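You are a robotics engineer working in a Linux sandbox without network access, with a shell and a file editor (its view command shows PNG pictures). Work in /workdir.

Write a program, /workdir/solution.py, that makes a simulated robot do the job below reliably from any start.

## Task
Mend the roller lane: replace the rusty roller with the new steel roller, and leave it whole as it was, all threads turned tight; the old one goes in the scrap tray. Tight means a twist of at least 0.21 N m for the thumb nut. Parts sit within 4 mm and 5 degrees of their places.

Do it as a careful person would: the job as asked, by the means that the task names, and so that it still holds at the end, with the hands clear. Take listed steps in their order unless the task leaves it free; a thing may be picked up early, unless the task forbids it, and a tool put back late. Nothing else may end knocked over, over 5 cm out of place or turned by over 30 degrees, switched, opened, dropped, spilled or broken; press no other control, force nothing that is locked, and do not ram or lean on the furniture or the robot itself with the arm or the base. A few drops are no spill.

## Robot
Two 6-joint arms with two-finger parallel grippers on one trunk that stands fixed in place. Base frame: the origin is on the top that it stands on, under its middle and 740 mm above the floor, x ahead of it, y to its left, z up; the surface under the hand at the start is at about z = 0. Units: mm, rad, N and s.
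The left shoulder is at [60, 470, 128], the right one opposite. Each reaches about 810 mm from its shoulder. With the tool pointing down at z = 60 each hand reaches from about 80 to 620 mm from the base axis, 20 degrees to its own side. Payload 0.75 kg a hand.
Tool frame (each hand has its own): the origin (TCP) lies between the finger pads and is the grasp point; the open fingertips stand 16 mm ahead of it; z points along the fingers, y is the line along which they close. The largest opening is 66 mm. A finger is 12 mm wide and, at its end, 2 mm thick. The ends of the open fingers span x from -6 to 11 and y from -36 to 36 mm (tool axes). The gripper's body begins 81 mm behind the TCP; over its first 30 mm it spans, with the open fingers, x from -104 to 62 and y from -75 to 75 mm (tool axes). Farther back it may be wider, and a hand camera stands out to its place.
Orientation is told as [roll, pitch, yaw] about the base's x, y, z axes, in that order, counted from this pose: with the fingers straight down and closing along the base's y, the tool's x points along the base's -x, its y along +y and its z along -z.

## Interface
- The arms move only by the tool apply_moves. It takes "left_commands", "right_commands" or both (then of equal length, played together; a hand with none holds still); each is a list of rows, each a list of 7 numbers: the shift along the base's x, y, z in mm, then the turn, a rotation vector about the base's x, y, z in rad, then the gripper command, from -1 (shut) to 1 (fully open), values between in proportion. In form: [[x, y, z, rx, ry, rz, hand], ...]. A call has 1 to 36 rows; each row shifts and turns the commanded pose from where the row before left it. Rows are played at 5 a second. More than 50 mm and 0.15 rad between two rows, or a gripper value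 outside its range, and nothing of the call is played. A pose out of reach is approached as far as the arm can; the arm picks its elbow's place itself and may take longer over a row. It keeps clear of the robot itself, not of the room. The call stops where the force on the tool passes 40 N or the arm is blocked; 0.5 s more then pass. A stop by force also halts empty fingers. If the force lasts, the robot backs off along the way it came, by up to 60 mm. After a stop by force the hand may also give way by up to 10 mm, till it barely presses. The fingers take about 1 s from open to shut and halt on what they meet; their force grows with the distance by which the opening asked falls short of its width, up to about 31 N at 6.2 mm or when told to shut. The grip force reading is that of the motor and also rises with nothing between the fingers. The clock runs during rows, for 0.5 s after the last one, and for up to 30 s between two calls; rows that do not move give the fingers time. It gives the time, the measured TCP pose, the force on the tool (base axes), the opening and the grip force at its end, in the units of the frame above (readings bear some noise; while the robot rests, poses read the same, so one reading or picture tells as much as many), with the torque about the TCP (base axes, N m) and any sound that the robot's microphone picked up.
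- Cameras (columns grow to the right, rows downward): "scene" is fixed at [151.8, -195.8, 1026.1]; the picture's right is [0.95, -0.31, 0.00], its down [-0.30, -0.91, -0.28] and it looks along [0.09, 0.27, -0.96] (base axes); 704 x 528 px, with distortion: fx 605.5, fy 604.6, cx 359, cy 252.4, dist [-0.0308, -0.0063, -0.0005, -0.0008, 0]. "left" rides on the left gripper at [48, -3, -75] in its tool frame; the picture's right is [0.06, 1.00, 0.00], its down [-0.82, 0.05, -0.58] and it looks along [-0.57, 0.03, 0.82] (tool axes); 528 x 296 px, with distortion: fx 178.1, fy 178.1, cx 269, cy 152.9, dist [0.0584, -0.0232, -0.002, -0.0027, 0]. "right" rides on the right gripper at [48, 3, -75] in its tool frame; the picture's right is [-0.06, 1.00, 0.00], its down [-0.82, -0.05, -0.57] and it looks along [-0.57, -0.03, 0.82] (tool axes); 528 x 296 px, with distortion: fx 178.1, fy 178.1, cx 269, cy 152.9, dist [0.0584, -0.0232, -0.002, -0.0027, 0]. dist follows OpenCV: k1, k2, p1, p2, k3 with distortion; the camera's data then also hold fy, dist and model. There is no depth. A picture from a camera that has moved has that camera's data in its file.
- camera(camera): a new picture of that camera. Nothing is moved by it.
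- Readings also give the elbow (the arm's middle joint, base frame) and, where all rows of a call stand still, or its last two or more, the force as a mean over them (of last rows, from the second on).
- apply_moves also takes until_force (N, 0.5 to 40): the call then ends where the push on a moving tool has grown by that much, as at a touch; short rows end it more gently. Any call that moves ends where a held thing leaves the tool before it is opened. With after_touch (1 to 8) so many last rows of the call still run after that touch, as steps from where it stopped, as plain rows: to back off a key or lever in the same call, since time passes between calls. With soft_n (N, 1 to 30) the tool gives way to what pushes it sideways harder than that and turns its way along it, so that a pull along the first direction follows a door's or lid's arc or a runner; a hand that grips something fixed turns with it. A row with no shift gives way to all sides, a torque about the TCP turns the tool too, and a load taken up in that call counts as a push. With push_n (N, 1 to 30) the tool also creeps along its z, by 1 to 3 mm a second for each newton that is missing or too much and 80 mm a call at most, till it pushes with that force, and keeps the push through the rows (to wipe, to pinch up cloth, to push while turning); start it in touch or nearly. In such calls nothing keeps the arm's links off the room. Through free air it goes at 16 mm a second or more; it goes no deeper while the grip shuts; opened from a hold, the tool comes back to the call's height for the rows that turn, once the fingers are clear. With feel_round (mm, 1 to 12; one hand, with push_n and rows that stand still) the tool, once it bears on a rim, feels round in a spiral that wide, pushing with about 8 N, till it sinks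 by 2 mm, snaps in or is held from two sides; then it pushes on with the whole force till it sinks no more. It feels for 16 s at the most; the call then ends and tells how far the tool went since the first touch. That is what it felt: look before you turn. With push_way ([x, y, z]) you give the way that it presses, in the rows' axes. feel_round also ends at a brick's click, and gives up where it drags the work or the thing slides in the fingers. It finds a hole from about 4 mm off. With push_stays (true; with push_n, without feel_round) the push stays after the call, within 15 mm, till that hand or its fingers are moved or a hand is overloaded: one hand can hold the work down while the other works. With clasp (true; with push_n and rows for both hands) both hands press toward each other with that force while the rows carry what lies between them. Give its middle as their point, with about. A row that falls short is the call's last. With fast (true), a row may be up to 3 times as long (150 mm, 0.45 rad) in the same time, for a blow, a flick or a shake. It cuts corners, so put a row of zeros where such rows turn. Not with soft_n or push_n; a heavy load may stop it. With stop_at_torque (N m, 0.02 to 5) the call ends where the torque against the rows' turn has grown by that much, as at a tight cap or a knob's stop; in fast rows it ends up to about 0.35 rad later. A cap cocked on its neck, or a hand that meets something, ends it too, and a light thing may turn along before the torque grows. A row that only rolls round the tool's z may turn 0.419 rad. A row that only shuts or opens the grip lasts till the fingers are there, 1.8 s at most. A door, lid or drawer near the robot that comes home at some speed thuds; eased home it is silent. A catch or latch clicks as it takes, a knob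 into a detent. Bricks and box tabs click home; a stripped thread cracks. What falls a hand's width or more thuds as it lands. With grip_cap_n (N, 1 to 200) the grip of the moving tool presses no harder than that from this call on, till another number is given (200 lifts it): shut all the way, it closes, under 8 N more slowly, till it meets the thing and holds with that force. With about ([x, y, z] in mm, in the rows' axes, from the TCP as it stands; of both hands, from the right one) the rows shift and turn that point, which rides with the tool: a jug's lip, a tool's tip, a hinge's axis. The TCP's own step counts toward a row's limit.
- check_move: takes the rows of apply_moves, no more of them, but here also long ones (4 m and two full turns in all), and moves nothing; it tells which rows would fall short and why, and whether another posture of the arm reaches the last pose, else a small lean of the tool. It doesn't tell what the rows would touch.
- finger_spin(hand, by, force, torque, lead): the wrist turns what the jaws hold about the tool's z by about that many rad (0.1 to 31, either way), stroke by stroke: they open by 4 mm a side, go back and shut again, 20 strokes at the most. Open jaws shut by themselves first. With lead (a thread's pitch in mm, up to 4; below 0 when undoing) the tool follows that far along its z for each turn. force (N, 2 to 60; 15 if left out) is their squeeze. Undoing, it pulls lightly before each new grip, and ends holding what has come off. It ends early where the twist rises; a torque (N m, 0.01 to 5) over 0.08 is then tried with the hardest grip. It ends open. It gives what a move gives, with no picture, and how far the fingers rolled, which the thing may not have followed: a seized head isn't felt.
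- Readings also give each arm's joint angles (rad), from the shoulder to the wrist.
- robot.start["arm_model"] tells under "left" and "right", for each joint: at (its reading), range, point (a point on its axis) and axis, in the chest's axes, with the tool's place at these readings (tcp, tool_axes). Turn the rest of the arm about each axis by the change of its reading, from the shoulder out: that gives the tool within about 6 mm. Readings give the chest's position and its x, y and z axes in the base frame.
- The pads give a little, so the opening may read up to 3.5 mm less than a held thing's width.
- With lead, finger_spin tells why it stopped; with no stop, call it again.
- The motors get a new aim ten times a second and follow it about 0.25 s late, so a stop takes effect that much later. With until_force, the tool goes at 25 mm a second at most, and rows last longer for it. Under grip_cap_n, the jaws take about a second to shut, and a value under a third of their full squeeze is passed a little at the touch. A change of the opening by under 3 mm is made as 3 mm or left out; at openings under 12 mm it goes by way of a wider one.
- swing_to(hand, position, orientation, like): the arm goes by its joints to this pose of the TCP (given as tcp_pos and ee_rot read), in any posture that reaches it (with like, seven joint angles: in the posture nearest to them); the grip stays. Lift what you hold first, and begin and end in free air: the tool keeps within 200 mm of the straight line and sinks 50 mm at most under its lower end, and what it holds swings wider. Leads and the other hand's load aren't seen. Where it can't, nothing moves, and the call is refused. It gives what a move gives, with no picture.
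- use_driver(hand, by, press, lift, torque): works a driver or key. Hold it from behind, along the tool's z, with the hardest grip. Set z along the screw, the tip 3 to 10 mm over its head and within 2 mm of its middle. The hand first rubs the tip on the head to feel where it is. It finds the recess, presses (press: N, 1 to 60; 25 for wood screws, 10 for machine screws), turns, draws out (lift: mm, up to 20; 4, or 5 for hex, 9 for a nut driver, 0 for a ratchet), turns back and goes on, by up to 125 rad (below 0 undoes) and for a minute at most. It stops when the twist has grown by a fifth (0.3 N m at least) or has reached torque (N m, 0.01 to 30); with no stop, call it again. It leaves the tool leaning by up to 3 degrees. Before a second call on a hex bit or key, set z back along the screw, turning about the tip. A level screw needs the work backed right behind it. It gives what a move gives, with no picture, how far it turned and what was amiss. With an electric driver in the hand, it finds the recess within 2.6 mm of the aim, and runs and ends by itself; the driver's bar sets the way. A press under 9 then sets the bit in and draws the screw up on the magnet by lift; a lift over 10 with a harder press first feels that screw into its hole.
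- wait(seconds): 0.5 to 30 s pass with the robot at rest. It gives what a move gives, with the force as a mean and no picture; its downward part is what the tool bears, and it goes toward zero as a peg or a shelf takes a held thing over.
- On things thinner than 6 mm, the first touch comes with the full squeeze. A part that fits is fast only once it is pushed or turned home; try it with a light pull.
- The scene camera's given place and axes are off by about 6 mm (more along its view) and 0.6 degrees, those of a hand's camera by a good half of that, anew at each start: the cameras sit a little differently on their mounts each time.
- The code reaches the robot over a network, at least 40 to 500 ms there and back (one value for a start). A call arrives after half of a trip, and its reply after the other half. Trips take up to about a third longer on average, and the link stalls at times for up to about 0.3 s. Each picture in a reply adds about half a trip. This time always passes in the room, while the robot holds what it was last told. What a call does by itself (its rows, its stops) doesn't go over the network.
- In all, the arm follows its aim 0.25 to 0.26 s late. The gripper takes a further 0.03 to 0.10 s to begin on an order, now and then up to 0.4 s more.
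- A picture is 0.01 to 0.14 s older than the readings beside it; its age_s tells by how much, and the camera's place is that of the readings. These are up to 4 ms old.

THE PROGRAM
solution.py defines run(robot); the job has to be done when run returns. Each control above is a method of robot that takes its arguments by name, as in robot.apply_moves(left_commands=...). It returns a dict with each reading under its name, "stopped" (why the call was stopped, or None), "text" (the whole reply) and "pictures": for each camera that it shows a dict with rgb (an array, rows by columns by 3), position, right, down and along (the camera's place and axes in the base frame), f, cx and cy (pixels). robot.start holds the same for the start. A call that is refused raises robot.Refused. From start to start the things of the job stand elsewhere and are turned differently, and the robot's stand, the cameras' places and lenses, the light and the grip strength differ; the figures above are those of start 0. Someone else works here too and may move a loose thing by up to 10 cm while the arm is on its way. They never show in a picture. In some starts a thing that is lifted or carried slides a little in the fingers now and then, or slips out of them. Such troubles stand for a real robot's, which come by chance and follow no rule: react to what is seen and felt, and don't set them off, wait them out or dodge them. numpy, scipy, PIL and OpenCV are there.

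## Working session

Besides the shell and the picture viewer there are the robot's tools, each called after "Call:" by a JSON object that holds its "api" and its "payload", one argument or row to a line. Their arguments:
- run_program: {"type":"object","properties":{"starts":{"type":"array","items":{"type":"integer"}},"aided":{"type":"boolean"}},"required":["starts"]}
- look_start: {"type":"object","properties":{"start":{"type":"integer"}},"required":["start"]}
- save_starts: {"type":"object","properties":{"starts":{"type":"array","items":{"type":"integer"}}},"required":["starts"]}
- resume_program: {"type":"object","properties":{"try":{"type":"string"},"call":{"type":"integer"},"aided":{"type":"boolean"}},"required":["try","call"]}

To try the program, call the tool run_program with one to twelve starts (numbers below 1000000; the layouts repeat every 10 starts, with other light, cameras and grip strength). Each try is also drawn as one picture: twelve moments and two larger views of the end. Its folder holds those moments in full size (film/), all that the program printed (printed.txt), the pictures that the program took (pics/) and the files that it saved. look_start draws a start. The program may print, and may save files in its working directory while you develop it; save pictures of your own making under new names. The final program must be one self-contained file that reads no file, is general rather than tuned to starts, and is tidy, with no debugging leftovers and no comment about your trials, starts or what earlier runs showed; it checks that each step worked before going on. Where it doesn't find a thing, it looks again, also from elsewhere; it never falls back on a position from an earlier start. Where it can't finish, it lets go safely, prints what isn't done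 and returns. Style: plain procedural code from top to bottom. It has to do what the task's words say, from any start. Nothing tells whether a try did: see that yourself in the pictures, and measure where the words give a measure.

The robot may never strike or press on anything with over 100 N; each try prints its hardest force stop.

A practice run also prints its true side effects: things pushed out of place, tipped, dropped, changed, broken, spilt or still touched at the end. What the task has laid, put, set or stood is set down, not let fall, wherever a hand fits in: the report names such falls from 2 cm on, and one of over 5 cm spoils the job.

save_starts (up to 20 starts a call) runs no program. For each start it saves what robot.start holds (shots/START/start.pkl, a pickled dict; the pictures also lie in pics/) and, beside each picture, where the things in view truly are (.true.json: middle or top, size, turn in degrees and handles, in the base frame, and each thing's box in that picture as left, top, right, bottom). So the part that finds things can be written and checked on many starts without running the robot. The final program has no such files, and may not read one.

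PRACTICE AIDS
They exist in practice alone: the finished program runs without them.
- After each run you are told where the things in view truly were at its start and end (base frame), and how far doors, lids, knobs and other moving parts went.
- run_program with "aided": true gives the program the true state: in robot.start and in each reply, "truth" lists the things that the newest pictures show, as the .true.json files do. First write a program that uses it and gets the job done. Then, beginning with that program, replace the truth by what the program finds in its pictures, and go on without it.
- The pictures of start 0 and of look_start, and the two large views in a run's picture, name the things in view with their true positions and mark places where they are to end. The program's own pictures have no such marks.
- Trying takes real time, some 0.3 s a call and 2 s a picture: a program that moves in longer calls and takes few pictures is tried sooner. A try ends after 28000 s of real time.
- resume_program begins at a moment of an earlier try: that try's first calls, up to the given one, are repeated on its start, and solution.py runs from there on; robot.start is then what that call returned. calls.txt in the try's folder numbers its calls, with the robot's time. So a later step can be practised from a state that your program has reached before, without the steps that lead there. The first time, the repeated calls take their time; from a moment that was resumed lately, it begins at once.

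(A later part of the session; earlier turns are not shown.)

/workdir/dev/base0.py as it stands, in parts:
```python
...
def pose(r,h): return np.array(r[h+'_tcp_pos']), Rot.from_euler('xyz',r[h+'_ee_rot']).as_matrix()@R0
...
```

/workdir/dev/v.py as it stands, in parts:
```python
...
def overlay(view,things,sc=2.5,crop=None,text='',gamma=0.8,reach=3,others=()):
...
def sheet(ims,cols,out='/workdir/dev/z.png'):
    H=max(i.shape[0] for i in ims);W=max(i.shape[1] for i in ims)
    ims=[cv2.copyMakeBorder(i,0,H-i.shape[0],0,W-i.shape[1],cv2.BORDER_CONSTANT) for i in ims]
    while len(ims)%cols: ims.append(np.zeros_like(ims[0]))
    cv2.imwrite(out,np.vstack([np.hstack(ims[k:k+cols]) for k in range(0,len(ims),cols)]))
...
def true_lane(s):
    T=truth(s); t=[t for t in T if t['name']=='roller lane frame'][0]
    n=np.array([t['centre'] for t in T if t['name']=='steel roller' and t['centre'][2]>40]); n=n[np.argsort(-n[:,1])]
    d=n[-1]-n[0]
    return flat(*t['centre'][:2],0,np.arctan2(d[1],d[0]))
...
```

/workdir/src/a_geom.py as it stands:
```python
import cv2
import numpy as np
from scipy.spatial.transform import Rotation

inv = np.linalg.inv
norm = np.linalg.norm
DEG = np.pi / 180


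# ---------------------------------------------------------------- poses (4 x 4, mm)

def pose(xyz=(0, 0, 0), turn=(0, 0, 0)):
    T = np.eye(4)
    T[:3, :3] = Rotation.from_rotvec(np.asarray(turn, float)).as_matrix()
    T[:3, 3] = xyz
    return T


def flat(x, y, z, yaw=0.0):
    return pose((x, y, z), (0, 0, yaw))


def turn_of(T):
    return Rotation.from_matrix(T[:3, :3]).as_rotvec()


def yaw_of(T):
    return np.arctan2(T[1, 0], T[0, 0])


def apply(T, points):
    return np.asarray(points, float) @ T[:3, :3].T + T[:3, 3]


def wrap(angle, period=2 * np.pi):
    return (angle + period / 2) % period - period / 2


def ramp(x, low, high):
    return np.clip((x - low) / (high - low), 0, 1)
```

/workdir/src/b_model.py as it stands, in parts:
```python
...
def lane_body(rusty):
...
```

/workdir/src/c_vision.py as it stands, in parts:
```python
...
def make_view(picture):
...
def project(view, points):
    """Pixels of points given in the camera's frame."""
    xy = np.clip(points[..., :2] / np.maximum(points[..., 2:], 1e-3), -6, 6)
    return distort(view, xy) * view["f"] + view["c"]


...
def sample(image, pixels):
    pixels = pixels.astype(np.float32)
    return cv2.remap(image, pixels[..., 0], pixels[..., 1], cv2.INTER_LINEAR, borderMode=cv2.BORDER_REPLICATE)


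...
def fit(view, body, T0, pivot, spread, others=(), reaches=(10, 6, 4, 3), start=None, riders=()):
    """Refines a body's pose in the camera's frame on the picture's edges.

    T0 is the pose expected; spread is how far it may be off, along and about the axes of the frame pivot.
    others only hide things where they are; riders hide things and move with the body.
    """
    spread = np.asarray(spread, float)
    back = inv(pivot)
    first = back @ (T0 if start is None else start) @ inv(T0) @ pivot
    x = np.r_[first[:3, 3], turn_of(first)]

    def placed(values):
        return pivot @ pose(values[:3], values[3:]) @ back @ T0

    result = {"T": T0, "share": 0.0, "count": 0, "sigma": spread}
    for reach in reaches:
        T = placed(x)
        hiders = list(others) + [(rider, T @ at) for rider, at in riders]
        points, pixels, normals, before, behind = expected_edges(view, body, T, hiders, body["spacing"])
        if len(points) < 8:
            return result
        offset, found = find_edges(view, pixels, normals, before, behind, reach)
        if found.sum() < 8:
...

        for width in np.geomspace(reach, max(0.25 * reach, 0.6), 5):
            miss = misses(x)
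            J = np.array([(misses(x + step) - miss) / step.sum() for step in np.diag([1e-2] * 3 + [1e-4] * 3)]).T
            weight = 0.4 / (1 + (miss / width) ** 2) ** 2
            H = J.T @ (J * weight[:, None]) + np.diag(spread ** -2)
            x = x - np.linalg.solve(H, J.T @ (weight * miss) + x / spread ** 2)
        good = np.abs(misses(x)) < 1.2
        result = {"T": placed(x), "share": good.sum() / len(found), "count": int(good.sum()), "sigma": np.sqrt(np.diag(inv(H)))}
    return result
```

View /workdir/dev/z.png

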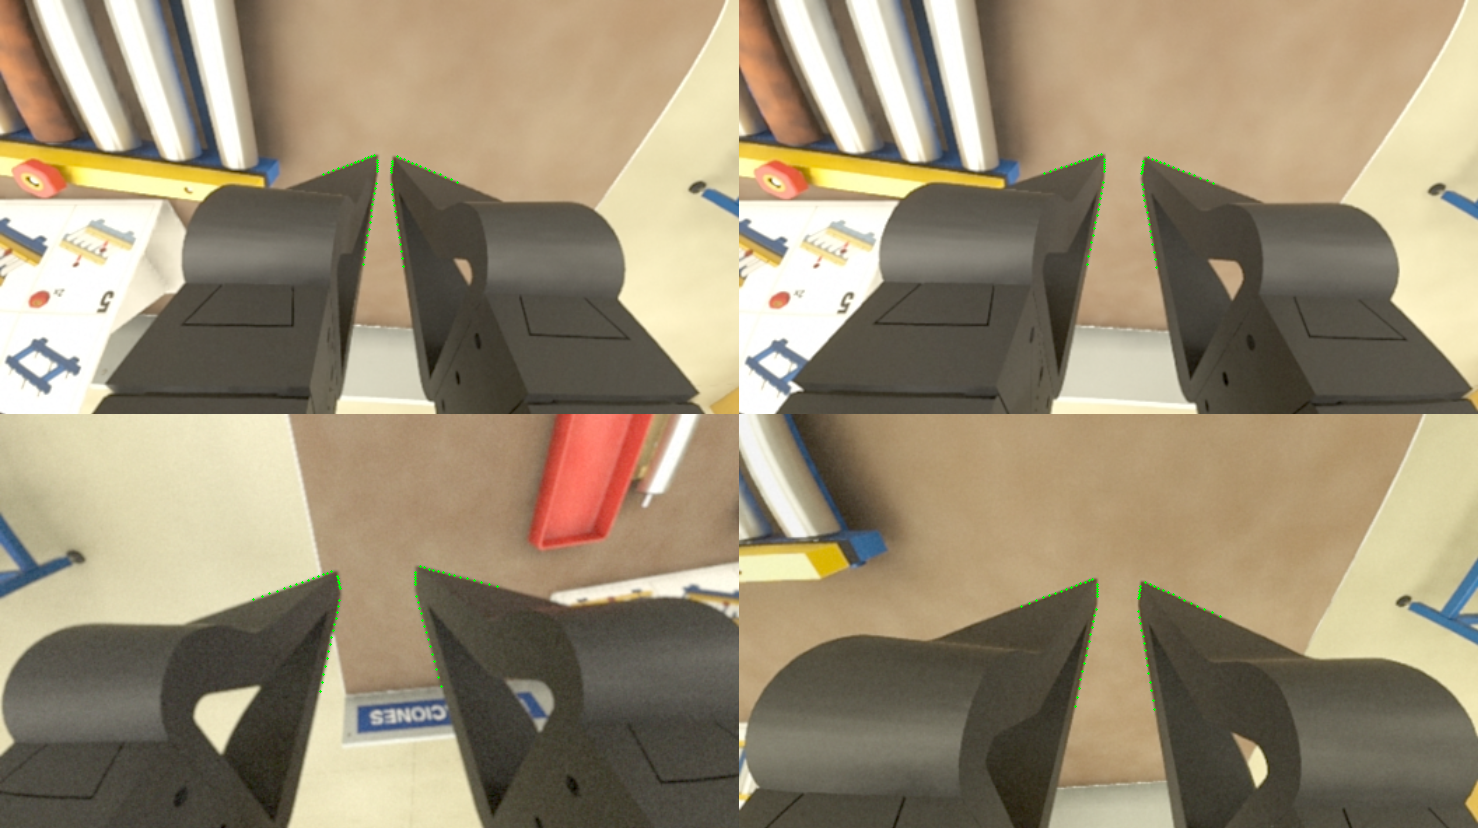

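```bash
cd /workdir; cat > src/d_fingers.py <<'E'

# ---------------------------------------------------------------- the hand cameras

def finger_corners(opening, side):
    """A finger's outline in the tool's frame: near edge, the two corners of the tip, far edge."""
    corners = np.array([[15.27, 17.33, -19.1], [8.83, 0.18, 15.9], [-1.16, -0.1, 15.08], [-15.96, 4.06, -24.92]])
    return (corners + [0, opening / 2, 0]) * [1, side, 1]


def hide_fingers(view, mount, opening):
    mask = np.zeros(view["free"].shape, np.uint8)
    for side in (-1, 1):
        a, b, c, d = finger_corners(opening, side)
        path = np.array([a + [0, 150 * side, 0], a, b, c, d, c + 1.8 * (d - c)])
        dense = np.vstack([np.linspace(p, q, 12) for p, q in zip(path, path[1:])])
        edge = project(view, apply(inv(mount), dense))
        out = view["c"][0] + 900 * side
        rim = np.vstack([[out, edge[0, 1]], edge, [edge[-1, 0], 900], [out, 900]])
        cv2.fillPoly(mask, [np.round(rim).astype(np.int32)], 1)
    view["free"] = cv2.dilate(mask, np.ones((3, 3), np.uint8)) == 0


def fit_mount(shots, nominal):
    """The camera's true pose in the tool's frame, from the fingers' outlines in (view, opening) pairs."""
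    spread = np.array([3, 2.5, 4, 0.004, 0.004, 0.004])
    x = np.zeros(6)

    def mount(values):
        return pose(values[:3]) @ nominal @ pose(turn=values[3:])

    share = 0.0
    for reach in (20, 14, 9, 5, 3, 3):
        marks = []
        for view, opening in shots:
            for side in (-1, 1):
                corners = finger_corners(opening, side)
                for k, along in enumerate((np.linspace(0.1, 0.92, 14), np.linspace(0.25, 0.75, 6), np.linspace(0.08, 0.95, 14))):
                    edge = corners[k + 1] - corners[k]
                    points = corners[k] + np.outer(along, edge)
                    pixels = project(view, apply(inv(mount(x)), points))
                    way = project(view, apply(inv(mount(x)), points + 0.01 * edge)) - pixels
                    normals = way[:, ::-1] * [-side, side] / norm(way, axis=1, keepdims=True)
                    steps = np.arange(-reach - 1, reach + 1.01, 0.5)
                    red = sample(view["rgb"][:, :, 0], pixels[:, None] + steps[:, None] * normals[:, None])
                    rise = red[:, 4:] - red[:, :-4]
                    rows = np.arange(len(points))
                    best = np.clip((rise / (red[:, 4:] + red[:, :-4] + 30) * (red[:, :-4] < 80)).argmax(1), 1, rise.shape[1] - 2)
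                    for _ in range(2):
                        best = np.clip(best + np.argmax([rise[rows, best + j] for j in (-1, 0, 1)], 0) - 1, 1, rise.shape[1] - 2)
                    a, b, c = (rise[rows, best + j] for j in (-1, 0, 1))
                    offset = steps[best + 2] + 0.5 * np.clip(0.5 * (a - c) / np.minimum(a - 2 * b + c, -1e-6), -1, 1)
                    marks.append(np.c_[points, normals, (pixels * normals).sum(1) + offset, b > 15])
        marks = np.vstack(marks)

        def misses(values):
            return (project(shots[0][0], apply(inv(mount(values)), marks[:, :3])) * marks[:, 3:5]).sum(1) - marks[:, 5]

        for width in np.geomspace(reach, max(0.2 * reach, 0.5), 5):
            miss = misses(x)
            J = np.array([(misses(x + step) - miss) / step.sum() for step in np.diag([1e-2] * 3 + [1e-4] * 3)]).T
            weight = 2 * marks[:, 6] / (1 + (miss / width) ** 2) ** 2
            x = x - np.linalg.solve(J.T @ (J * weight[:, None]) + np.diag(spread ** -2), J.T @ (weight * miss) + x / spread ** 2)
        share = np.mean((np.abs(misses(x)) < 0.8) * marks[:, 6])
    return mount(x), share

E
cat >> dev/v.py <<'E'
def tool(r,h='left'):
    T=np.eye(4); T[:3,:3]=Rotation.from_euler('xyz',r[h+'_ee_rot']).as_matrix()@np.diag([-1.,1,-1]); T[:3,3]=r[h+'_tcp_pos']; return T
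E
cat > dev/t4.py <<'E'
exec(open('/workdir/dev/v.py').read())
Mn,X=pickle.load(open('dev/mounts.pkl','rb'))
B=lane_body(3); ims=[]; keep=[]
for s in (7,2,18):
    L=pickle.load(open(f'runs/005_start{s}/log.pkl','rb')); W=true_lane(s)
    sh=[(make_view(p),r[c+'_opening']) for tag,c,p,r,_ in L if tag=='finger' and c=='left']
    M,share=fit_mount([sh[0],sh[3]],Mn['left']); print(s,share,M[:3,3]-Mn['left'][:3,3],X[(s,'left')][:3], fit_mount([sh[0]],Mn['left'])[0][:3,3]-Mn['left'][:3,3])
    D=np.eye(4)
    for tag,c,p,r,_ in L:
        if tag in('finger','scene'): continue
        v=make_view(p); hide_fingers(v,M,r['left_opening']); Tr=tool(r)
        T0=inv(Tr@M)@W
        res=fit(v,B,T0,inv(M),[10,10,10,.06,.06,.06],reaches=(20,14,9,6,4,3))
        Tt=W@inv(res['T'])@inv(M)
        keep.append((s,v,res['T'],M))
        print(tag,np.array(r['left_joint angles'])[[0,1,3,4,5,6]],'dp',Tt[:3,3]-Tr[:3,3],'dr',turn_of(Tt@inv(Tr))/DEG,round(res['share'],2),res['count'],res['sigma'][:3]) if (s==7 or tag=='lane') else 0
        if s==7 and len(keep) in (1,3,4,5): ims.append(overlay(v,[(B,res['T'])],1.5))
sheet(ims,2); pickle.dump(keep,open('dev/keep.pkl','wb'))
E
python3 dev/t4.py
```

```text
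7 1.0 [-1.05 -0.28  4.04] [-0.96 -0.21  3.94] [-1.1  -0.47  4.08]
lane [ 1.02 -0.08  1.5  -0.01  1.74  1.03] dp [ 9.17  2.73 -0.99] dr [ 3.15 -2.95 -1.93] 0.72 388 [2.45 1.25 0.46]
lane [ 1.19 -0.18  1.87  0.    1.45  1.21] dp [10.27  2.44 -1.27] dr [ 2.53 -3.63 -3.16] 0.7 497 [0.38 0.41 0.27]
lane [ 1.26 -0.21  1.89  0.    1.46 -0.3 ] dp [11.    2.14 -1.82] dr [ 2.14 -3.89 -3.14] 0.76 420 [0.69 0.69 0.73]
lane [ 1.27 -0.17  2.06 -0.    1.25 -0.29] dp [10.65  1.47 -1.68] dr [ 2.34 -3.43 -3.87] 0.74 414 [0.3  0.26 0.5 ]
lane [ 1.27 -0.16  2.06  0.01  1.25  1.22] dp [10.65  1.64 -1.13] dr [ 2.07 -3.32 -4.08] 0.73 687 [0.13 0.28 0.19]
lane [ 1.26 -0.16  2.06  0.01  1.25  2.81] dp [10.68  1.52 -1.63] dr [ 2.48 -3.71 -4.04] 0.77 407 [0.3  0.28 0.5 ]
lane [ 1.25 -0.16  2.06  0.01  1.25  3.06] dp [10.45  1.25 -1.22] dr [ 2.54 -3.6  -4.09] 0.7 378 [0.3  0.4  0.55]
lane [ 1.27 -0.17  2.06 -0.01  1.25 -0.28] dp [10.49  1.26 -1.51] dr [ 2.36 -3.48 -3.96] 0.76 425 [0.3  0.27 0.5 ]
lane [ 1.26 -0.17  2.06  0.    1.25 -1.1 ] dp [10.42  1.54 -1.53] dr [ 2.52 -3.56 -4.06] 0.68 479 [0.48 0.31 0.53]
lane [ 0.82  0.07  1.58  0.01  1.5  -0.73] dp [ 6.49  3.09 -1.65] dr [ 3.84 -2.24 -3.  ] 0.75 384 [0.73 0.65 0.86]
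lane [ 0.81  0.1   1.75  0.    1.29 -0.74] dp [ 5.9   2.85 -1.97] dr [ 3.71 -2.1  -3.78] 0.73 384 [0.36 0.19 0.47]
lane [0.82 0.11 1.74 0.01 1.3  0.77] dp [ 7.02  2.53 -1.81] dr [ 3.63 -1.53 -3.91] 0.69 455 [0.44 0.23 0.25]
lane [0.82 0.11 1.75 0.01 1.29 2.36] dp [ 5.6   3.01 -1.4 ] dr [ 3.76 -2.57 -3.77] 0.8 371 [0.32 0.2  0.51]
lane [0.81 0.1  1.75 0.   1.29 3.06] dp [ 6.01  2.65 -1.5 ] dr [ 3.97 -2.65 -3.79] 0.71 510 [0.25 0.21 0.27]
lane [ 0.82  0.11  1.74  0.    1.3  -0.73] dp [ 7.73  2.31 -2.6 ] dr [ 3.94 -0.18 -3.72] 0.51 262 [0.41 0.35 0.6 ]
lane [ 0.82  0.1   1.74 -0.    1.3  -1.54] dp [ 6.08  2.69 -0.81] dr [ 3.92 -2.59 -3.7 ] 0.71 581 [0.23 0.25 0.29]
lane [ 0.82  0.1   1.74  0.    1.3  -0.74] dp [ 5.57  2.67 -2.12] dr [ 3.85 -2.1  -3.88] 0.74 361 [0.38 0.22 0.58]
j0 [ 0.84  0.1   1.74  0.    1.29 -0.74] dp [ 6.18  2.58 -1.07] dr [ 3.86 -2.26 -3.86] 0.68 338 [0.36 0.24 0.55]
j0 [ 0.8   0.11  1.74  0.    1.3  -0.74] dp [ 6.58  2.73 -1.65] dr [ 3.51 -2.05 -3.77] 0.73 383 [0.35 0.19 0.49]
j1 [ 0.81  0.13  1.74  0.    1.3  -0.73] dp [ 6.1   2.85 -1.6 ] dr [ 3.76 -2.05 -3.94] 0.72 385 [0.33 0.17 0.44]
j1 [ 0.82  0.1   1.74  0.    1.3  -0.73] dp [ 5.91  2.93 -1.35] dr [ 3.69 -2.15 -3.73] 0.73 377 [0.37 0.21 0.5 ]
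j2 [ 0.82  0.1   1.77  0.    1.29 -0.73] dp [ 6.03  2.87 -1.4 ] dr [ 3.78 -2.14 -3.95] 0.78 406 [0.31 0.2  0.45]
j2 [ 0.82  0.11  1.72  0.    1.3  -0.73] dp [ 6.18  2.73 -1.41] dr [ 3.65 -2.17 -3.85] 0.7 345 [0.38 0.21 0.59]
j3 [ 0.82  0.11  1.74  0.05  1.29 -0.73] dp [ 5.41  3.02 -1.88] dr [ 3.55 -2.24 -3.9 ] 0.68 350 [0.34 0.23 0.49]
j3 [ 0.82  0.11  1.74 -0.04  1.29 -0.74] dp [ 6.49  2.82 -1.13] dr [ 3.76 -2.05 -3.83] 0.75 377 [0.37 0.17 0.52]
j4 [ 0.82  0.11  1.74  0.    1.34 -0.74] dp [ 6.31  3.11 -1.29] dr [ 3.56 -2.07 -3.86] 0.76 399 [0.34 0.23 0.45]
j4 [ 0.82  0.11  1.74  0.    1.25 -0.74] dp [ 5.72  2.59 -1.68] dr [ 3.72 -2.18 -3.87] 0.69 321 [0.35 0.17 0.51]
j5 [ 0.82  0.11  1.75  0.    1.29 -0.69] dp [ 5.99  2.95 -1.8 ] dr [ 3.59 -2.07 -3.93] 0.74 357 [0.35 0.2  0.53]
j5 [ 0.82  0.11  1.75  0.01  1.3  -0.78] dp [ 6.3   2.77 -1.51] dr [ 3.76 -2.17 -3.93] 0.74 396 [0.33 0.18 0.45]
2 0.9779411764705882 [ 1.34 -0.48  0.79] [ 1.38 -0.73  0.79] [ 1.32 -0.45  0.75]
lane [0.72 0.05 1.34 0.   1.76 0.63] dp [ 2.33  2.56 -0.73] dr [ 2.85 -0.66  0.83] 0.76 453 [2.1  1.14 0.43]
lane [ 0.84 -0.13  1.81 -0.    1.46  0.75] dp [ 3.99  3.27 -0.72] dr [ 2.8  -1.04  0.05] 0.72 511 [0.34 0.55 0.27]
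lane [ 0.89 -0.18  1.87  0.01  1.46 -0.78] dp [ 4.44  3.57 -1.11] dr [ 2.76 -1.39  0.06] 0.78 407 [0.74 0.67 0.84]
lane [ 0.9  -0.14  2.03 -0.    1.25 -0.76] dp [ 4.29  3.13 -1.38] dr [ 2.64 -1.31 -0.36] 0.78 456 [0.3  0.22 0.44]
lane [ 0.9  -0.14  2.03  0.    1.24  0.74] dp [ 4.61  3.03 -0.73] dr [ 2.73 -1.06 -0.52] 0.76 666 [0.14 0.29 0.19]
lane [ 0.89 -0.13  2.03  0.01  1.25  2.33] dp [ 4.31  2.76 -0.77] dr [ 2.83 -1.17 -0.48] 0.8 402 [0.33 0.27 0.54]
lane [ 0.89 -0.14  2.03  0.    1.25  3.06] dp [ 3.73  2.95 -1.66] dr [ 2.74 -1.46 -0.46] 0.71 456 [0.41 0.37 0.6 ]
lane [ 0.89 -0.14  2.03  0.    1.25 -0.76] dp [ 4.32  2.92 -1.38] dr [ 2.61 -1.32 -0.37] 0.79 460 [0.3  0.22 0.44]
lane [ 0.89 -0.14  2.03 -0.01  1.25 -1.56] dp [ 4.03  2.88 -1.2 ] dr [ 2.86 -1.43 -0.49] 0.7 454 [0.47 0.31 0.57]
lane [ 0.61  0.28  1.29  0.    1.57 -1.04] dp [ 1.78  2.02 -0.85] dr [ 3.07 -0.59  0.37] 0.79 394 [0.78 0.69 0.88]
lane [ 0.6   0.3   1.47  0.    1.37 -1.06] dp [ 2.02  2.32 -1.43] dr [ 2.9  -0.3  -0.13] 0.77 374 [0.36 0.23 0.54]
lane [0.6  0.3  1.47 0.01 1.37 0.46] dp [ 1.87  1.94 -1.27] dr [ 2.94 -0.25 -0.11] 0.66 469 [0.4  0.21 0.22]
lane [0.61 0.31 1.47 0.   1.37 2.04] dp [ 1.7   1.56 -1.54] dr [ 3.17 -0.4  -0.26] 0.82 420 [0.28 0.21 0.52]
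lane [ 0.6   0.3   1.47 -0.    1.38  3.06] dp [ 1.63  1.65 -1.26] dr [ 3.14 -0.59 -0.12] 0.74 600 [0.2  0.24 0.26]
lane [ 0.61  0.3   1.47 -0.    1.38 -1.04] dp [ 2.    1.99 -1.38] dr [ 2.97 -0.37 -0.1 ] 0.75 357 [0.35 0.25 0.56]
lane [ 0.61  0.3   1.47  0.    1.38 -1.85] dp [ 1.81  1.72 -0.73] dr [ 3.03 -0.68  0.  ] 0.76 599 [0.23 0.2  0.29]
lane [ 0.61  0.29  1.48  0.    1.37 -1.04] dp [ 1.72  2.08 -1.19] dr [ 2.91 -0.44 -0.14] 0.72 351 [0.35 0.26 0.56]
18 0.9705882352941176 [-0.12 -2.99 -8.13] [-0.13 -3.43 -8.19] [-0.18 -2.87 -8.15]
lane [ 0.68 -0.21  1.63 -0.    1.73  0.61] dp [-0.8   1.99  0.91] dr [-0.96  1.01  0.79] 0.75 410 [2.56 1.4  0.5 ]
lane [ 0.83 -0.38  2.04  0.    1.47  0.75] dp [-1.25  1.72  0.79] dr [-1.1   1.05  0.83] 0.72 460 [0.38 0.57 0.33]
lane [ 0.89 -0.43  2.09  0.01  1.49 -0.75] dp [-1.23  1.89  0.72] dr [-1.26  1.1   0.82] 0.77 396 [0.78 0.67 0.94]
lane [ 0.9  -0.4   2.27 -0.    1.26 -0.75] dp [-1.37  0.94  0.32] dr [-1.28  1.01  1.17] 0.77 404 [0.39 0.22 0.6 ]
lane [ 0.89 -0.39  2.26  0.01  1.27  0.76] dp [-0.57  0.7   1.5 ] dr [-0.94  1.28  1.09] 0.8 608 [0.16 0.34 0.26]
lane [ 0.9  -0.39  2.27  0.    1.26  2.35] dp [-1.28  1.2   0.6 ] dr [-0.91  1.27  1.04] 0.79 365 [0.35 0.28 0.61]
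lane [ 0.89 -0.4   2.27  0.    1.26  3.06] dp [-1.78  1.03 -0.15] dr [-1.    0.84  1.09] 0.75 420 [0.48 0.38 0.72]
lane [ 0.9  -0.39  2.26 -0.    1.28 -0.75] dp [-1.16  1.03  0.45] dr [-1.31  1.11  1.11] 0.75 394 [0.39 0.23 0.6 ]
lane [ 0.89 -0.39  2.26 -0.01  1.27 -1.54] dp [-1.72  0.7  -0.18] dr [-1.01  0.89  0.98] 0.67 366 [0.47 0.34 0.71]
lane [ 0.55  0.03  1.63  0.    1.48 -1.1 ] dp [-0.7   1.14  0.67] dr [-1.23  0.85  0.84] 0.78 362 [0.79 0.79 0.99]
lane [ 0.54  0.06  1.8  -0.    1.28 -1.1 ] dp [-0.36  1.29  0.25] dr [-1.45  1.13  0.95] 0.78 366 [0.38 0.29 0.61]
lane [0.54 0.07 1.8  0.   1.29 0.41] dp [-0.43  0.66  0.55] dr [-1.08  0.67  1.07] 0.64 430 [0.43 0.23 0.22]
lane [ 0.54  0.07  1.79 -0.    1.29  2.  ] dp [-0.25  0.21 -0.19] dr [-0.95  1.13  0.91] 0.82 417 [0.37 0.24 0.6 ]
lane [ 0.54  0.06  1.8  -0.01  1.29  3.06] dp [-0.24  0.47  1.1 ] dr [-0.87  0.64  1.12] 0.8 600 [0.22 0.29 0.36]
lane [ 0.55  0.06  1.8   0.    1.28 -1.1 ] dp [-0.37  1.19  0.39] dr [-1.48  1.03  1.06] 0.74 364 [0.41 0.3  0.63]
lane [ 0.55  0.06  1.8  -0.    1.29 -1.9 ] dp [-0.2   0.39  1.1 ] dr [-1.13  0.73  1.08] 0.73 499 [0.25 0.22 0.33]
lane [ 0.55  0.05  1.8   0.01  1.28 -1.09] dp [-0.01  0.87 -0.55] dr [-1.43  1.21  0.97] 0.71 365 [0.38 0.32 0.62]
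```

View /workdir/dev/z.png

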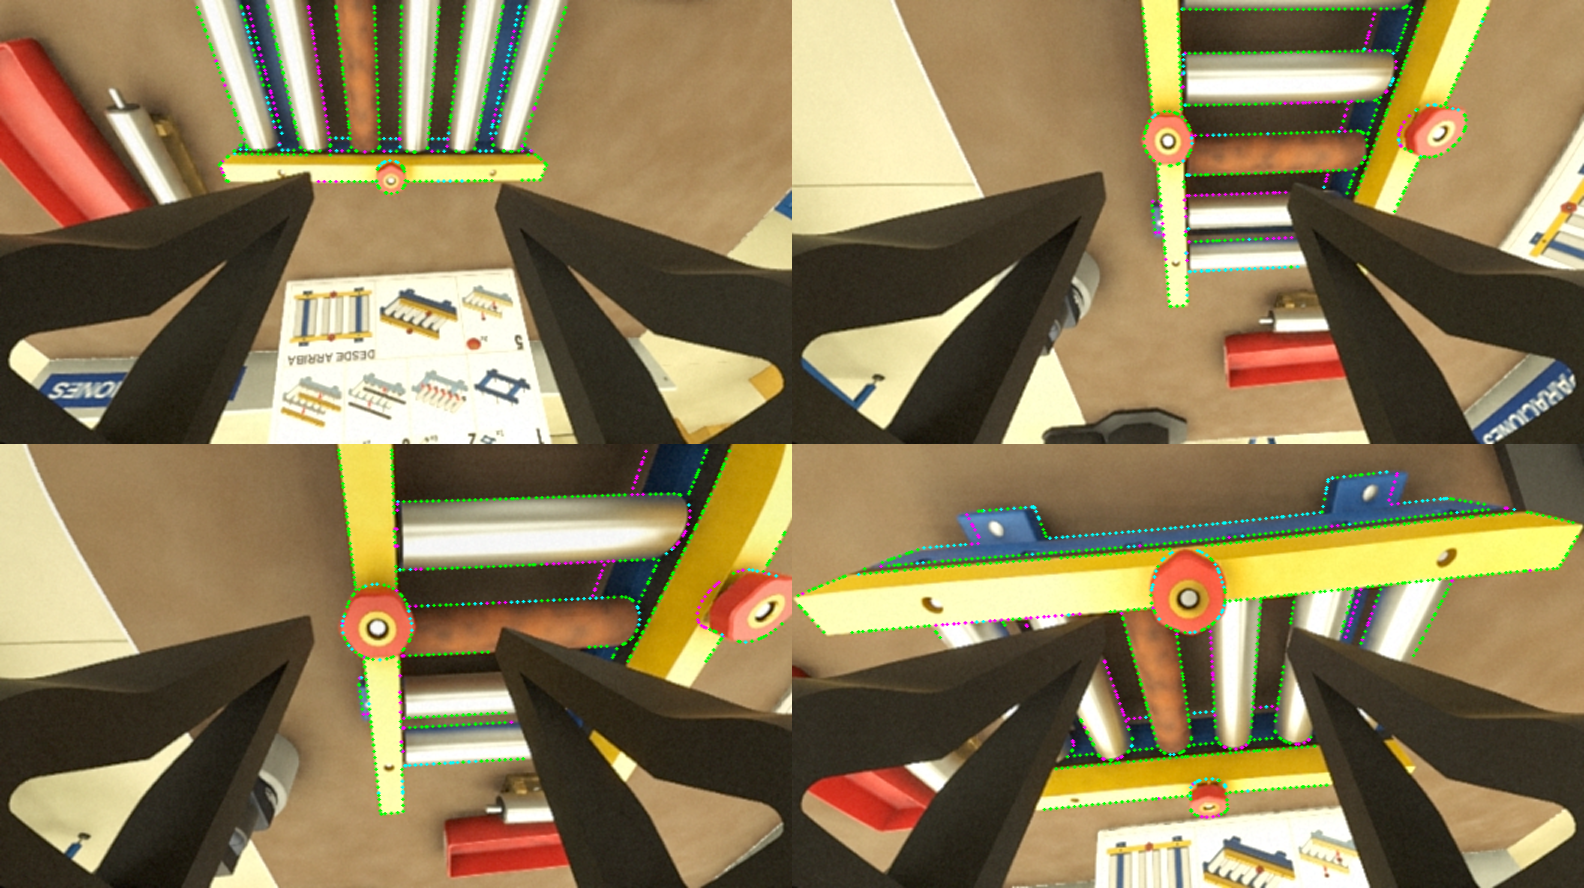

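```bash
cd /workdir; python3 - <<'E'
s=open('src/a_geom.py').read()
s=s.replace("Rotation.from_rotvec(np.asarray(turn, float)).as_matrix()","cv2.Rodrigues(np.array(turn, float))[0]")
s=s.replace('''def wrap(''','''def gap(T, base):
    """The shift and the turn (about the base's axes) that lead from base to T."""
    return np.r_[T[:3, 3] - base[:3, 3], turn_of(T @ inv(base))]


def nudged(T, step):
    """T shifted and turned about its own origin by a gap."""
    out = pose(turn=step[3:]) @ T
    out[:3, 3] = T[:3, 3] + step[:3]
    return out


def wrap(''')
open('src/a_geom.py','w').write(s)
s=open('src/c_vision.py').read()
s=s.replace('''    T0 is the pose expected; spread is how far it may be off, along and about the axes of the frame pivot.''','''    T0 is the pose expected; spread is how far it may be off (or the covariance), along and about the axes of pivot.''')
s=s.replace('''    spread = np.asarray(spread, float)
    back''','''    spread = np.asarray(spread, float)
    prior = inv(spread if spread.ndim == 2 else np.diag(spread ** 2))
    back''')
s=s.replace('"sigma": spread}','"x": x, "cov": inv(prior)}').replace('''+ np.diag(spread ** -2)
            x = x - np.linalg.solve(H, J.T @ (weight * miss) + x / spread ** 2)''','''+ prior
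            x = x - np.linalg.solve(H, J.T @ (weight * miss) + prior @ x)''').replace('"sigma": np.sqrt(np.diag(inv(H)))','"x": x, "cov": inv(H)')
open('src/c_vision.py','w').write(s)
E
cat > src/e_arm.py <<'E'

# ---------------------------------------------------------------- the arms
# An arm is a dict. Its joints stick within a dead band round their aim, and its true pose differs from the read
# one by an error that is learnt from the hand camera: joint offsets, a shift of the whole arm and a local rest.

JOINTS = [0, 1, 3, 4, 5, 6]
DEAD_BAND = np.array([3.0, 7.0, 2.5, 2.0, 2.0, 4.0]) / 1000
JOINT_STEP = np.array([1.2, 1.5, 1.5, 2.0, 2.0, 2.5]) / 1000
LOCAL_ERROR = np.array([1.2, 1.2, 1.2, 0.007, 0.007, 0.007])
FULL_OPENING = 66.0
POINT_DOWN = pose(turn=(0, np.pi, 0))


def make_arm(robot, hand):
    start = robot.start
    model = start["arm_model"][hand]
    chest = np.eye(4)
    chest[:3, 3] = start["chest position"]
    home = np.eye(4)
    home[:3, :3] = Rotation.from_matrix(np.array(model["tool_axes"]).T).as_matrix()
    home[:3, 3] = apply(chest, model["tcp"])
    axes = np.array(model["axis"])[JOINTS]
    spread = np.r_[np.array([1.5, 1.5, 1.5, 3, 3, 3]) * DEG, 9, 9, 4, np.array([0.4, 0.4, 0.7]) * DEG, LOCAL_ERROR]
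    arm = {"robot": robot, "hand": hand, "reading": start, "home": home, "at": np.array(model["at"])[JOINTS],
           "axes": axes / norm(axes, axis=1, keepdims=True), "points": apply(chest, model["point"])[JOINTS],
           "range": np.array(model["range"])[JOINTS], "grip": 1.0, "held": None,
           "error": np.zeros(18), "cov": np.diag(spread ** 2)}
    arm["aim"] = joints(arm)
    arm["seen_from"] = read_pose(arm)
    arm["mount"] = inv(read_pose(arm)) @ make_view(start["pictures"][hand])["T"]
    return arm


def reading(arm, name):
    return np.array(arm["reading"][arm["hand"] + "_" + name], float)


def read_pose(arm):
    T = np.eye(4)
    T[:3, :3] = Rotation.from_euler("xyz", reading(arm, "ee_rot")).as_matrix()
    T = T @ POINT_DOWN
    T[:3, 3] = reading(arm, "tcp_pos")
    return T


def joints(arm):
    return reading(arm, "joint angles")[JOINTS]


def forward(arm, q):
    """The tool's pose as read at these joint angles, and its Jacobian."""
    T = np.eye(4)
    axes, points = np.zeros((6, 3)), np.zeros((6, 3))
    for k in range(6):
        axes[k], points[k] = T[:3, :3] @ arm["axes"][k], apply(T, arm["points"][k])
        step = pose(turn=arm["axes"][k] * (q[k] - arm["at"][k]))
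        step[:3, 3] = arm["points"][k] - step[:3, :3] @ arm["points"][k]
        T = T @ step
    T = T @ arm["home"]
    return T, np.c_[np.cross(axes, T[:3, 3] - points), axes].T


def error_terms(T, J):
    whole = np.eye(6)
    whole[:3, 3:] = np.cross(np.eye(3), T[:3, 3] - [300, 0, 0]).T
    return np.c_[J, whole, np.eye(6)]


def true_forward(arm, q):
    T, J = forward(arm, q)
    return nudged(T, error_terms(T, J) @ arm["error"]), J


def where(arm):
    """The best estimate of the tool's true pose."""
    return true_forward(arm, joints(arm))[0]


def solve(arm, goal, q):
    """The joint angles near q that truly put the tool at the goal, or None."""
    q = np.array(q, float)
    for _ in range(40):
        T, J = true_forward(arm, q)
        miss = gap(goal, T)
        if norm(miss[:3]) < 0.02 and norm(miss[3:]) < 1e-4:
            return q
        step = np.linalg.lstsq(J, miss, rcond=None)[0]
        q += step * min(1, 0.4 / np.abs(step).max())
    return None


def posture(arm, goal, margin=0.06):
    """The joint angles of the usual posture for a pose, or None if it is out of reach."""
    reach = goal[:2, 3] - arm["points"][0, :2]
    q = np.array([np.arctan2(reach[1], reach[0]) * arm["axes"][0, 2], 0.1, 1.5, 0.0, 1.5, 0.0])
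    T, J = forward(arm, q)
    turn = T[:3, :3].T @ goal[:3, 0]
    q[5] = np.arctan2(turn[1], turn[0]) * np.sign(J[3:, 5] @ T[:3, 2])
    q = solve(arm, goal, q)
    if q is None:
        return None
    q[5] = wrap(q[5])
    inside = (q > arm["range"][:, 0] + margin) & (q < arm["range"][:, 1] - margin)
    return q if inside.all() and q[2] > 0.35 and q[4] > 0.3 else None


def grip_for(opening):
    return float(np.clip(2 * opening / FULL_OPENING - 1, -1, 1))


def play(arm, aims, **options):
    """Sends the joints' aims through these values, one a row. Returns why the arm stopped early, or None."""
    rows = []
    before = forward(arm, arm["aim"])[0]
    for q in aims:
        T = forward(arm, q)[0]
        step = gap(T, before)
        parts = int(max(norm(step[:3]) / 48, norm(step[3:]) / 0.145)) + 1
        rows += [[float(v) for v in step / parts] + [arm["grip"]]] * parts
        before = T
    for first in range(0, len(rows), 36):
        arm["reading"] = arm["robot"].apply_moves(**{arm["hand"] + "_commands": rows[first:first + 36]}, **options)
        if arm["reading"]["stopped"]:
            arm["aim"] = joints(arm)
            return arm["reading"]["stopped"]
    arm["aim"] = np.array(aims[-1])
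    return None


def follow(arm, path, **options):
    """Leads the joints along a path of angles, each aim set ahead by the dead band."""
    aims, lead, last = [], np.clip(arm["aim"] - joints(arm), -DEAD_BAND, DEAD_BAND), joints(arm)
    for q in path:
        moving = np.abs(q - last) > JOINT_STEP
        lead = np.where(moving, np.sign(q - last) * DEAD_BAND, lead)
        last = np.where(moving, q, last)
        aims.append(q + lead)
    return play(arm, aims, **options)


def line(arm, goal, step=20.0, **options):
    """Moves the tool straight to a pose near by."""
    start, q, path = where(arm), joints(arm), []
    way = gap(goal, start)
    count = int(max(norm(way[:3]) / step, norm(way[3:]) / 0.1)) + 1
    for k in range(1, count + 1):
        q = solve(arm, nudged(start, way * k / count), q)
        if q is None:
            raise Trouble("a pose is out of the arm's reach")
        path.append(q)
    return follow(arm, path, **options)


def trust_readings(arm):
    """In free air the aim lies within the dead band of where the joints rest."""
    q = joints(arm)
    arm["aim"] = np.clip(arm["aim"], q - DEAD_BAND, q + DEAD_BAND)


def settle(arm, goal, within=1.0, tries=5):
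    """Corrects the tool's place in free air. Returns what is left of the miss, in mm."""
    for k in range(tries + 1):
        miss = gap(goal, where(arm))
        left = max(norm(miss[:2]), abs(miss[2]) / 1.5, 80 * norm(miss[3:]))
        if left < within or k == tries:
            return left
        trust_readings(arm)
        line(arm, goal)


def set_grip(arm, opening, **options):
    arm["grip"] = grip_for(opening)
    play(arm, [arm["aim"]], **options)
    return float(reading(arm, "opening"))


def take_view(arm):
    view = make_view(arm["robot"].camera(camera=arm["hand"])["pictures"][arm["hand"]])
    hide_fingers(view, arm["mount"], float(reading(arm, "opening")))
    return view


def locate(arm, view, body, at, others=()):
    """Corrects the arm's error from a picture of a body whose pose is known. others are in the tool's frame."""
    T, J = forward(arm, joints(arm))
    terms = error_terms(T, J)
    kept = 0.9 * np.exp(-norm(gap(T, arm["seen_from"]) * [1, 1, 1, 60, 60, 60]) / 150)
    fade = np.r_[np.ones(12), np.full(6, kept)]
    arm["error"] = arm["error"] * fade
    arm["cov"] = arm["cov"] * np.outer(fade, fade) + np.diag(np.r_[np.zeros(12), LOCAL_ERROR ** 2 * (1 - kept ** 2)])
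    arm["seen_from"] = T
    expected = terms @ arm["cov"] @ terms.T
    tool = where(arm)
    eye = inv(tool @ arm["mount"])
    doubt = np.sqrt(np.trace(expected[:3, :3])) + 150 * np.sqrt(np.trace(expected[3:, 3:]))
    reaches = (20, 14, 9, 6, 4, 3) if doubt > 10 else (8, 5, 3, 3)
    hiders = [(thing, inv(arm["mount"]) @ place) for thing, place in others]
    result = fit(view, body, eye @ at, eye @ pose(tool[:3, 3]), expected, hiders, reaches)
    if result["share"] > 0.45 and result["count"] > 40:
        gain = arm["cov"] @ terms.T @ inv(expected)
        arm["error"] = arm["error"] + gain @ gap(at @ inv(result["T"]) @ inv(arm["mount"]), tool)
        arm["cov"] = arm["cov"] - gain @ (expected - result["cov"]) @ gain.T
        return result
    return None


class Trouble(Exception):
    """A step did not work."""

E
cat > dev/devtail.py <<'E'

# ======== development logging
import pickle as _pk, os as _os, time as _time
_LOG=open('log.txt','w'); _VIEWS=[]
np.set_printoptions(suppress=True,precision=2,linewidth=200)
def log(*a):
    _LOG.write(' '.join(str(np.round(x,2)) if isinstance(x,(float,np.floating)) else str(x) for x in a)+'\n'); _LOG.flush()
def vec(T): return np.r_[T[:3,3],turn_of(T)/DEG]
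def dg(a,b): return gap(a,b)*[1,1,1,1/DEG,1/DEG,1/DEG]
def keep(tag,view,**k):
    d={a:b for a,b in view.items() if a not in('maps','rgb')}; d['rgb']=view['rgb'].astype(np.uint8); d.update(k); d['tag']=tag
    with open('views.pkl','ab') as f: _pk.dump(d,f)
    _VIEWS.append(1); return len(_VIEWS)-1
def brief(arm):
    r=arm['reading']; h=arm['hand']
    return f"t={r['t']} F={r[h+'_force']} T={r[h+'_ft_torque']} o={r[h+'_opening']} g={r[h+'_gripper_force']} stop={r['stopped']}"+(' SOUND '+str([l for l in r['text'].split('\n') if 'sound' in l or 'heard' in l]) if 'sound' in r['text'] or 'heard' in r['text'] else '')
def true_lane_of(T):
    t=[t for t in T if t['name']=='roller lane frame'][0]
    n=np.array([t['centre'] for t in T if t['name']=='steel roller' and t['centre'][2]>40]); n=n[np.argsort(-n[:,1])]
    d=n[-1]-n[0]
    return flat(*t['centre'][:2],0,np.arctan2(d[1],d[0]))
def save_arm(arm,name):
    _pk.dump({k:v for k,v in arm.items() if k not in('robot','reading')},open(name,'wb'))
E
cat > dev/mk.sh <<'E'
#!/bin/bash
cd /workdir; cat src/[a-y]*.py dev/devtail.py $1 > solution.py; python3 -m py_compile solution.py
E
chmod +x dev/mk.sh
cat > dev/x1.py <<'E'
def run(robot):
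    arm=make_arm(robot,'left'); W=true_lane_of(robot.start['truth']); B=lane_body(3)
    arm['mount'],sh=fit_mount([(make_view(robot.start['pictures']['left']),66.)],arm['mount']); log('mount',sh,vec(arm['mount']))
    def look(tag):
        v=take_view(arm); b=where(arm); r=locate(arm,v,B,W); keep(tag,v,tool=where(arm),mount=arm['mount'],W=W)
        log(tag,'corr',dg(where(arm),b),r and (round(r['share'],2),r['count']))
    line(arm,W@flat(0,0,250,np.pi/2)@POINT_DOWN,30); look('top')
    line(arm,W@flat(0,-60,200,np.pi/2)@POINT_DOWN,30); look('top')
    rng=np.random.default_rng(0)
    for side in (-1,1):
        G=W@flat(0,side*SIDE_Y,150,0)@POINT_DOWN
        line(arm,G,30); log(dg(G,where(arm))); look('side')
        for k in range(8):
            g=nudged(G,np.r_[rng.normal(0,[2,2,3]),rng.normal(0,.008,3)]*(3 if k%2 else 1))
            out=[]
            for i in range(5):
                trust_readings(arm); line(arm,g); m=dg(g,where(arm)); out.append(f'{norm(m[:2]):.1f}/{m[2]:+.1f}/{norm(m[3:]):.2f}')
            log(*out)
            if k%2: look('s')
E
dev/mk.sh dev/x1.py
```

```text
(no output)
```

Call:
{"api": "run_program", "payload": {
  "starts": [7],
  "aided": true
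}}

```text
start 7: the program ran to its end; ended at 97 s after 96 calls; force stops 0; side effects: none; picture: runs/006_start7/film.png
truly, at the start (base frame, mm): roller lane frame middle [234.0, 192.0, 51.0], turned -89.0 degrees; steel roller middle [232.0, 330.0, 45.0], turned -89.0 degrees; steel roller middle [233.0, 275.0, 45.0], turned -89.0 degrees; steel roller middle [234.0, 220.0, 45.0], turned -89.0 degrees; steel roller middle [355.0, -76.0, 30.0], turned -90.0 degrees; steel roller middle [236.0, 110.0, 45.0], turned -89.0 degrees; steel roller middle [237.0, 55.0, 45.0], turned -89.0 degrees; keeper bar middle [149.0, 191.0, 56.0], turned -89.0 degrees; guide rail middle [149.0, 191.0, 75.0], turned -89.0 degrees; keeper bar middle [320.0, 194.0, 56.0], turned -89.0 degrees; guide rail middle [320.0, 194.0, 75.0], turned -89.0 degrees; thumb nut middle [149.0, 191.0, 96.0], turned -89.0 degrees; thumb nut middle [320.0, 194.0, 96.0], turned -89.0 degrees; rusty roller middle [235.0, 165.0, 45.0], turned -89.0 degrees; scrap tray top [342.0, -186.0, 4.0], turned -85.0 degrees; roller lane leaflet middle [665.0, 225.0, 133.0], turned -87.0 degrees
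truly, at the end (base frame, mm): roller lane frame middle [234.0, 192.0, 51.0], turned -89.0 degrees; steel roller middle [232.0, 330.0, 45.0], turned -89.0 degrees; steel roller middle [233.0, 275.0, 45.0], turned -89.0 degrees; steel roller middle [234.0, 220.0, 45.0], turned -89.0 degrees; steel roller middle [355.0, -76.0, 30.0], turned -90.0 degrees; steel roller middle [236.0, 110.0, 45.0], turned -89.0 degrees; steel roller middle [237.0, 55.0, 45.0], turned -89.0 degrees; keeper bar middle [149.0, 191.0, 56.0], turned -89.0 degrees; guide rail middle [149.0, 191.0, 75.0], turned -89.0 degrees; keeper bar middle [320.0, 194.0, 56.0], turned -89.0 degrees; guide rail middle [320.0, 194.0, 75.0], turned -89.0 degrees; thumb nut middle [149.0, 191.0, 96.0], turned -89.0 degrees; thumb nut middle [320.0, 194.0, 96.0], turned -89.0 degrees; rusty roller middle [235.0, 165.0, 45.0], turned -89.0 degrees; scrap tray top [342.0, -186.0, 4.0], turned -85.0 degrees; roller lane leaflet middle [665.0, 225.0, 133.0], turned -87.0 degrees
```

```bash
cd /workdir; cat $(ls -d runs/* | tail -1)/log.txt
```

```text
mount 1.0 [ 46.7   -3.37 -70.32 -27.98 -26.45  83.64]
top corr [ 9.85  2.69 -1.43  3.34 -3.02 -2.32] (np.float64(0.73), 453)
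top corr [-0.51  1.18 -0.35 -0.32 -0.12 -0.13] (np.float64(0.73), 503)
[-0.56 -0.8  -1.65  0.14 -0.44 -0.36]
side corr [ 0.14 -0.88 -0.6   0.09  0.17 -0.3 ] (np.float64(0.77), 421)
0.8/+0.9/0.53 0.4/+0.3/0.31 0.9/-0.6/0.19 1.1/+0.3/0.05 1.4/+1.5/0.35
1.8/-2.0/0.20 0.5/-0.5/0.36 0.7/-0.6/0.32 2.0/+2.4/0.69 1.1/+1.5/0.64
s corr [-0.45 -0.32  0.35  0.    0.01  0.22] (np.float64(0.76), 435)
1.2/+0.3/0.18 0.4/+0.0/0.25 1.3/+0.3/0.35 2.2/-0.2/0.13 1.5/-1.4/0.34
2.4/+1.0/0.21 1.1/-0.1/0.22 1.1/+0.2/0.25 1.1/+0.2/0.25 1.4/-0.4/0.32
s corr [ 0.22  0.25  0.06 -0.02 -0.03  0.02] (np.float64(0.76), 454)
1.5/-1.7/0.35 1.9/-1.4/0.48 1.5/+0.6/0.31 0.1/+0.6/0.17 0.7/+0.6/0.12
4.1/+2.3/0.48 0.8/-0.6/0.39 1.2/-1.4/0.23 2.5/-1.4/0.42 1.4/-0.6/0.38
s corr [ 0.18  0.07  0.12  0.   -0.    0.05] (np.float64(0.76), 417)
2.7/+2.8/0.88 1.6/+0.4/0.44 0.9/-1.0/0.12 2.1/-1.5/0.59 2.0/-1.5/0.68
1.2/-0.4/0.17 1.0/+0.7/0.27 1.4/+1.5/0.35 1.9/+1.5/0.61 0.4/+0.4/0.46
s corr [ 0.03 -0.17 -0.05 -0.01 -0.01  0.04] (np.float64(0.74), 429)
[ 2.23 -1.84  3.4  -0.21 -0.63 -0.41]
side corr [-0.09 -0.65  0.83  0.17 -0.01 -0.12] (np.float64(0.71), 371)
2.0/+1.0/0.31 1.8/+0.4/0.15 1.6/-2.9/0.57 0.5/-1.2/0.29 0.5/-0.9/0.34
1.0/+0.1/0.14 0.7/-0.3/0.29 1.0/-0.3/0.33 1.0/-0.3/0.33 1.3/-0.3/0.55
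s corr [-0.81  0.26 -0.32  0.01  0.15  0.02] (np.float64(0.7), 353)
2.6/+1.3/0.85 0.8/-0.8/0.45 0.1/+0.7/0.38 1.3/+0.1/0.19 1.7/+0.1/0.06
1.6/-0.5/0.32 1.1/-0.6/0.30 1.3/+0.5/0.31 1.9/+1.3/0.42 1.6/-0.4/0.34
s corr [ 0.86 -0.33 -0.17 -0.03 -0.09 -0.02] (np.float64(0.73), 362)
1.9/-0.0/0.43 0.9/-1.0/0.34 0.3/+0.2/0.38 1.7/+0.2/0.25 1.0/-0.0/0.32
0.8/-0.2/0.35 0.6/-1.3/0.23 1.0/+0.3/0.36 1.1/+0.9/0.33 2.1/+1.8/0.58
s corr [-0.21  0.37  0.34 -0.02  0.11  0.1 ] (np.float64(0.77), 406)
1.7/-0.6/0.35 0.9/-0.3/0.55 0.7/-0.3/0.15 0.7/-0.3/0.20 0.7/-0.3/0.29
1.4/-0.3/0.20 0.9/+0.6/0.49 0.8/+0.2/0.13 1.2/-0.5/0.13 0.8/-0.5/0.18
s corr [-0.28 -0.05 -0.48  0.03 -0.07 -0.09] (np.float64(0.72), 375)
```

```bash
cd /workdir; python3 - <<'E'
s=open('src/e_arm.py').read()
s=s.replace('''def set_grip(''','''def roll(arm, angle, step=0.4, **options):
    """Turns the wrist alone; a positive angle is anticlockwise, seen from above. Returns why it stopped, or None."""
    axis = -forward(arm, arm["aim"])[0][:3, 2]
    count = int(abs(angle) / step) + 1
    row = [0.0, 0.0, 0.0] + [float(v) for v in axis * angle / count] + [arm["grip"]]
    sense = np.sign(forward(arm, arm["aim"])[1][3:, 5] @ axis)
    arm["reading"] = arm["robot"].apply_moves(**{arm["hand"] + "_commands": [row] * count}, **options)
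    arm["aim"][5] += sense * angle
    if arm["reading"]["stopped"]:
        arm["aim"] = joints(arm)
    return arm["reading"]["stopped"]


def set_grip(''')
open('src/e_arm.py','w').write(s)
E
cat > dev/x2.py <<'E'
def nut_turn(view,arm,top):
    a=np.linspace(0,2*np.pi,120,endpoint=False); r=np.arange(11,18,0.4)
    P=top[:3,3]+np.stack([np.outer(np.cos(a),r),np.outer(np.sin(a),r),np.zeros((120,len(r)))-3],-1)
    red=sample(view['maps'][RED],project(view,apply(inv(where(arm)@arm['mount']),P))).sum(1)
    return np.angle((red*np.exp(6j*a)).sum())/6
def tr(robot,name):
    return [(t['centre'],t['yaw'],t['tilt']) for t in robot.camera(camera='left')['truth'] if t['name']==name]
def run(robot):
    arm=make_arm(robot,'left'); W=true_lane_of(robot.start['truth']); B=lane_body(3)
    arm['mount'],sh=fit_mount([(make_view(robot.start['pictures']['left']),66.)],arm['mount'])
    def look(tag):
        v=take_view(arm); b=where(arm); r=locate(arm,v,B,W); i=keep(tag,v,tool=where(arm),mount=arm['mount'],W=W)
        log(i,tag,'corr',dg(where(arm),b),r and (round(float(r['share']),2),r['count'])); return v
    line(arm,W@flat(0,0,250,np.pi/2)@POINT_DOWN,30); look('top')
    N=W@flat(0,SIDE_Y,0)
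    G=N@flat(0,0,150,0)@POINT_DOWN
    arm['grip']=grip_for(44); line(arm,G,30); v=look('side')
    corner=nut_turn(v,arm,N@flat(0,0,104)); log('corner',corner/DEG,yaw_of(W)/DEG)
    q6=joints(arm)[5]; yaw=yaw_of(G@POINT_DOWN)
    want=yaw+(-2.45-q6); want+=wrap(corner-want,np.pi/3)
    roll(arm,want-yaw); log(joints(arm))
    z=107.5
    for k in range(16):
        G=flat(*N[:2,3],z,want)@POINT_DOWN
        line(arm,G); m=settle(arm,G); v=look('pre'); m=settle(arm,G)
        log('miss',dg(G,where(arm)),'corner',wrap(nut_turn(v,arm,N@flat(0,0,z-3.5))-want,np.pi/3)/DEG)
        set_grip(arm,0); log('shut',brief(arm),dg(where(arm),G))
        a=where(arm)
        roll(arm,4*np.pi/3); log('rolled',brief(arm),dg(where(arm),a)[:3],tr(robot,'thumb nut'))
        b=where(arm); aim=arm['aim'].copy()
        line(arm,nudged(b,np.r_[0,0,8,0,0,0])); up=dg(where(arm),b); log('pull',brief(arm),up)
        if up[2]>5: break
        play(arm,[aim]); z=107.5+(k+1)*1.3
        set_grip(arm,42); roll(arm,-4*np.pi/3)
    keep('off',take_view(arm),tool=where(arm),mount=arm['mount'],W=W)
    line(arm,nudged(where(arm),np.r_[0,0,25,0,0,0])); look('up')
    save_arm(arm,'arm.pkl')
E
dev/mk.sh dev/x2.py
```

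```text
(no output)
```

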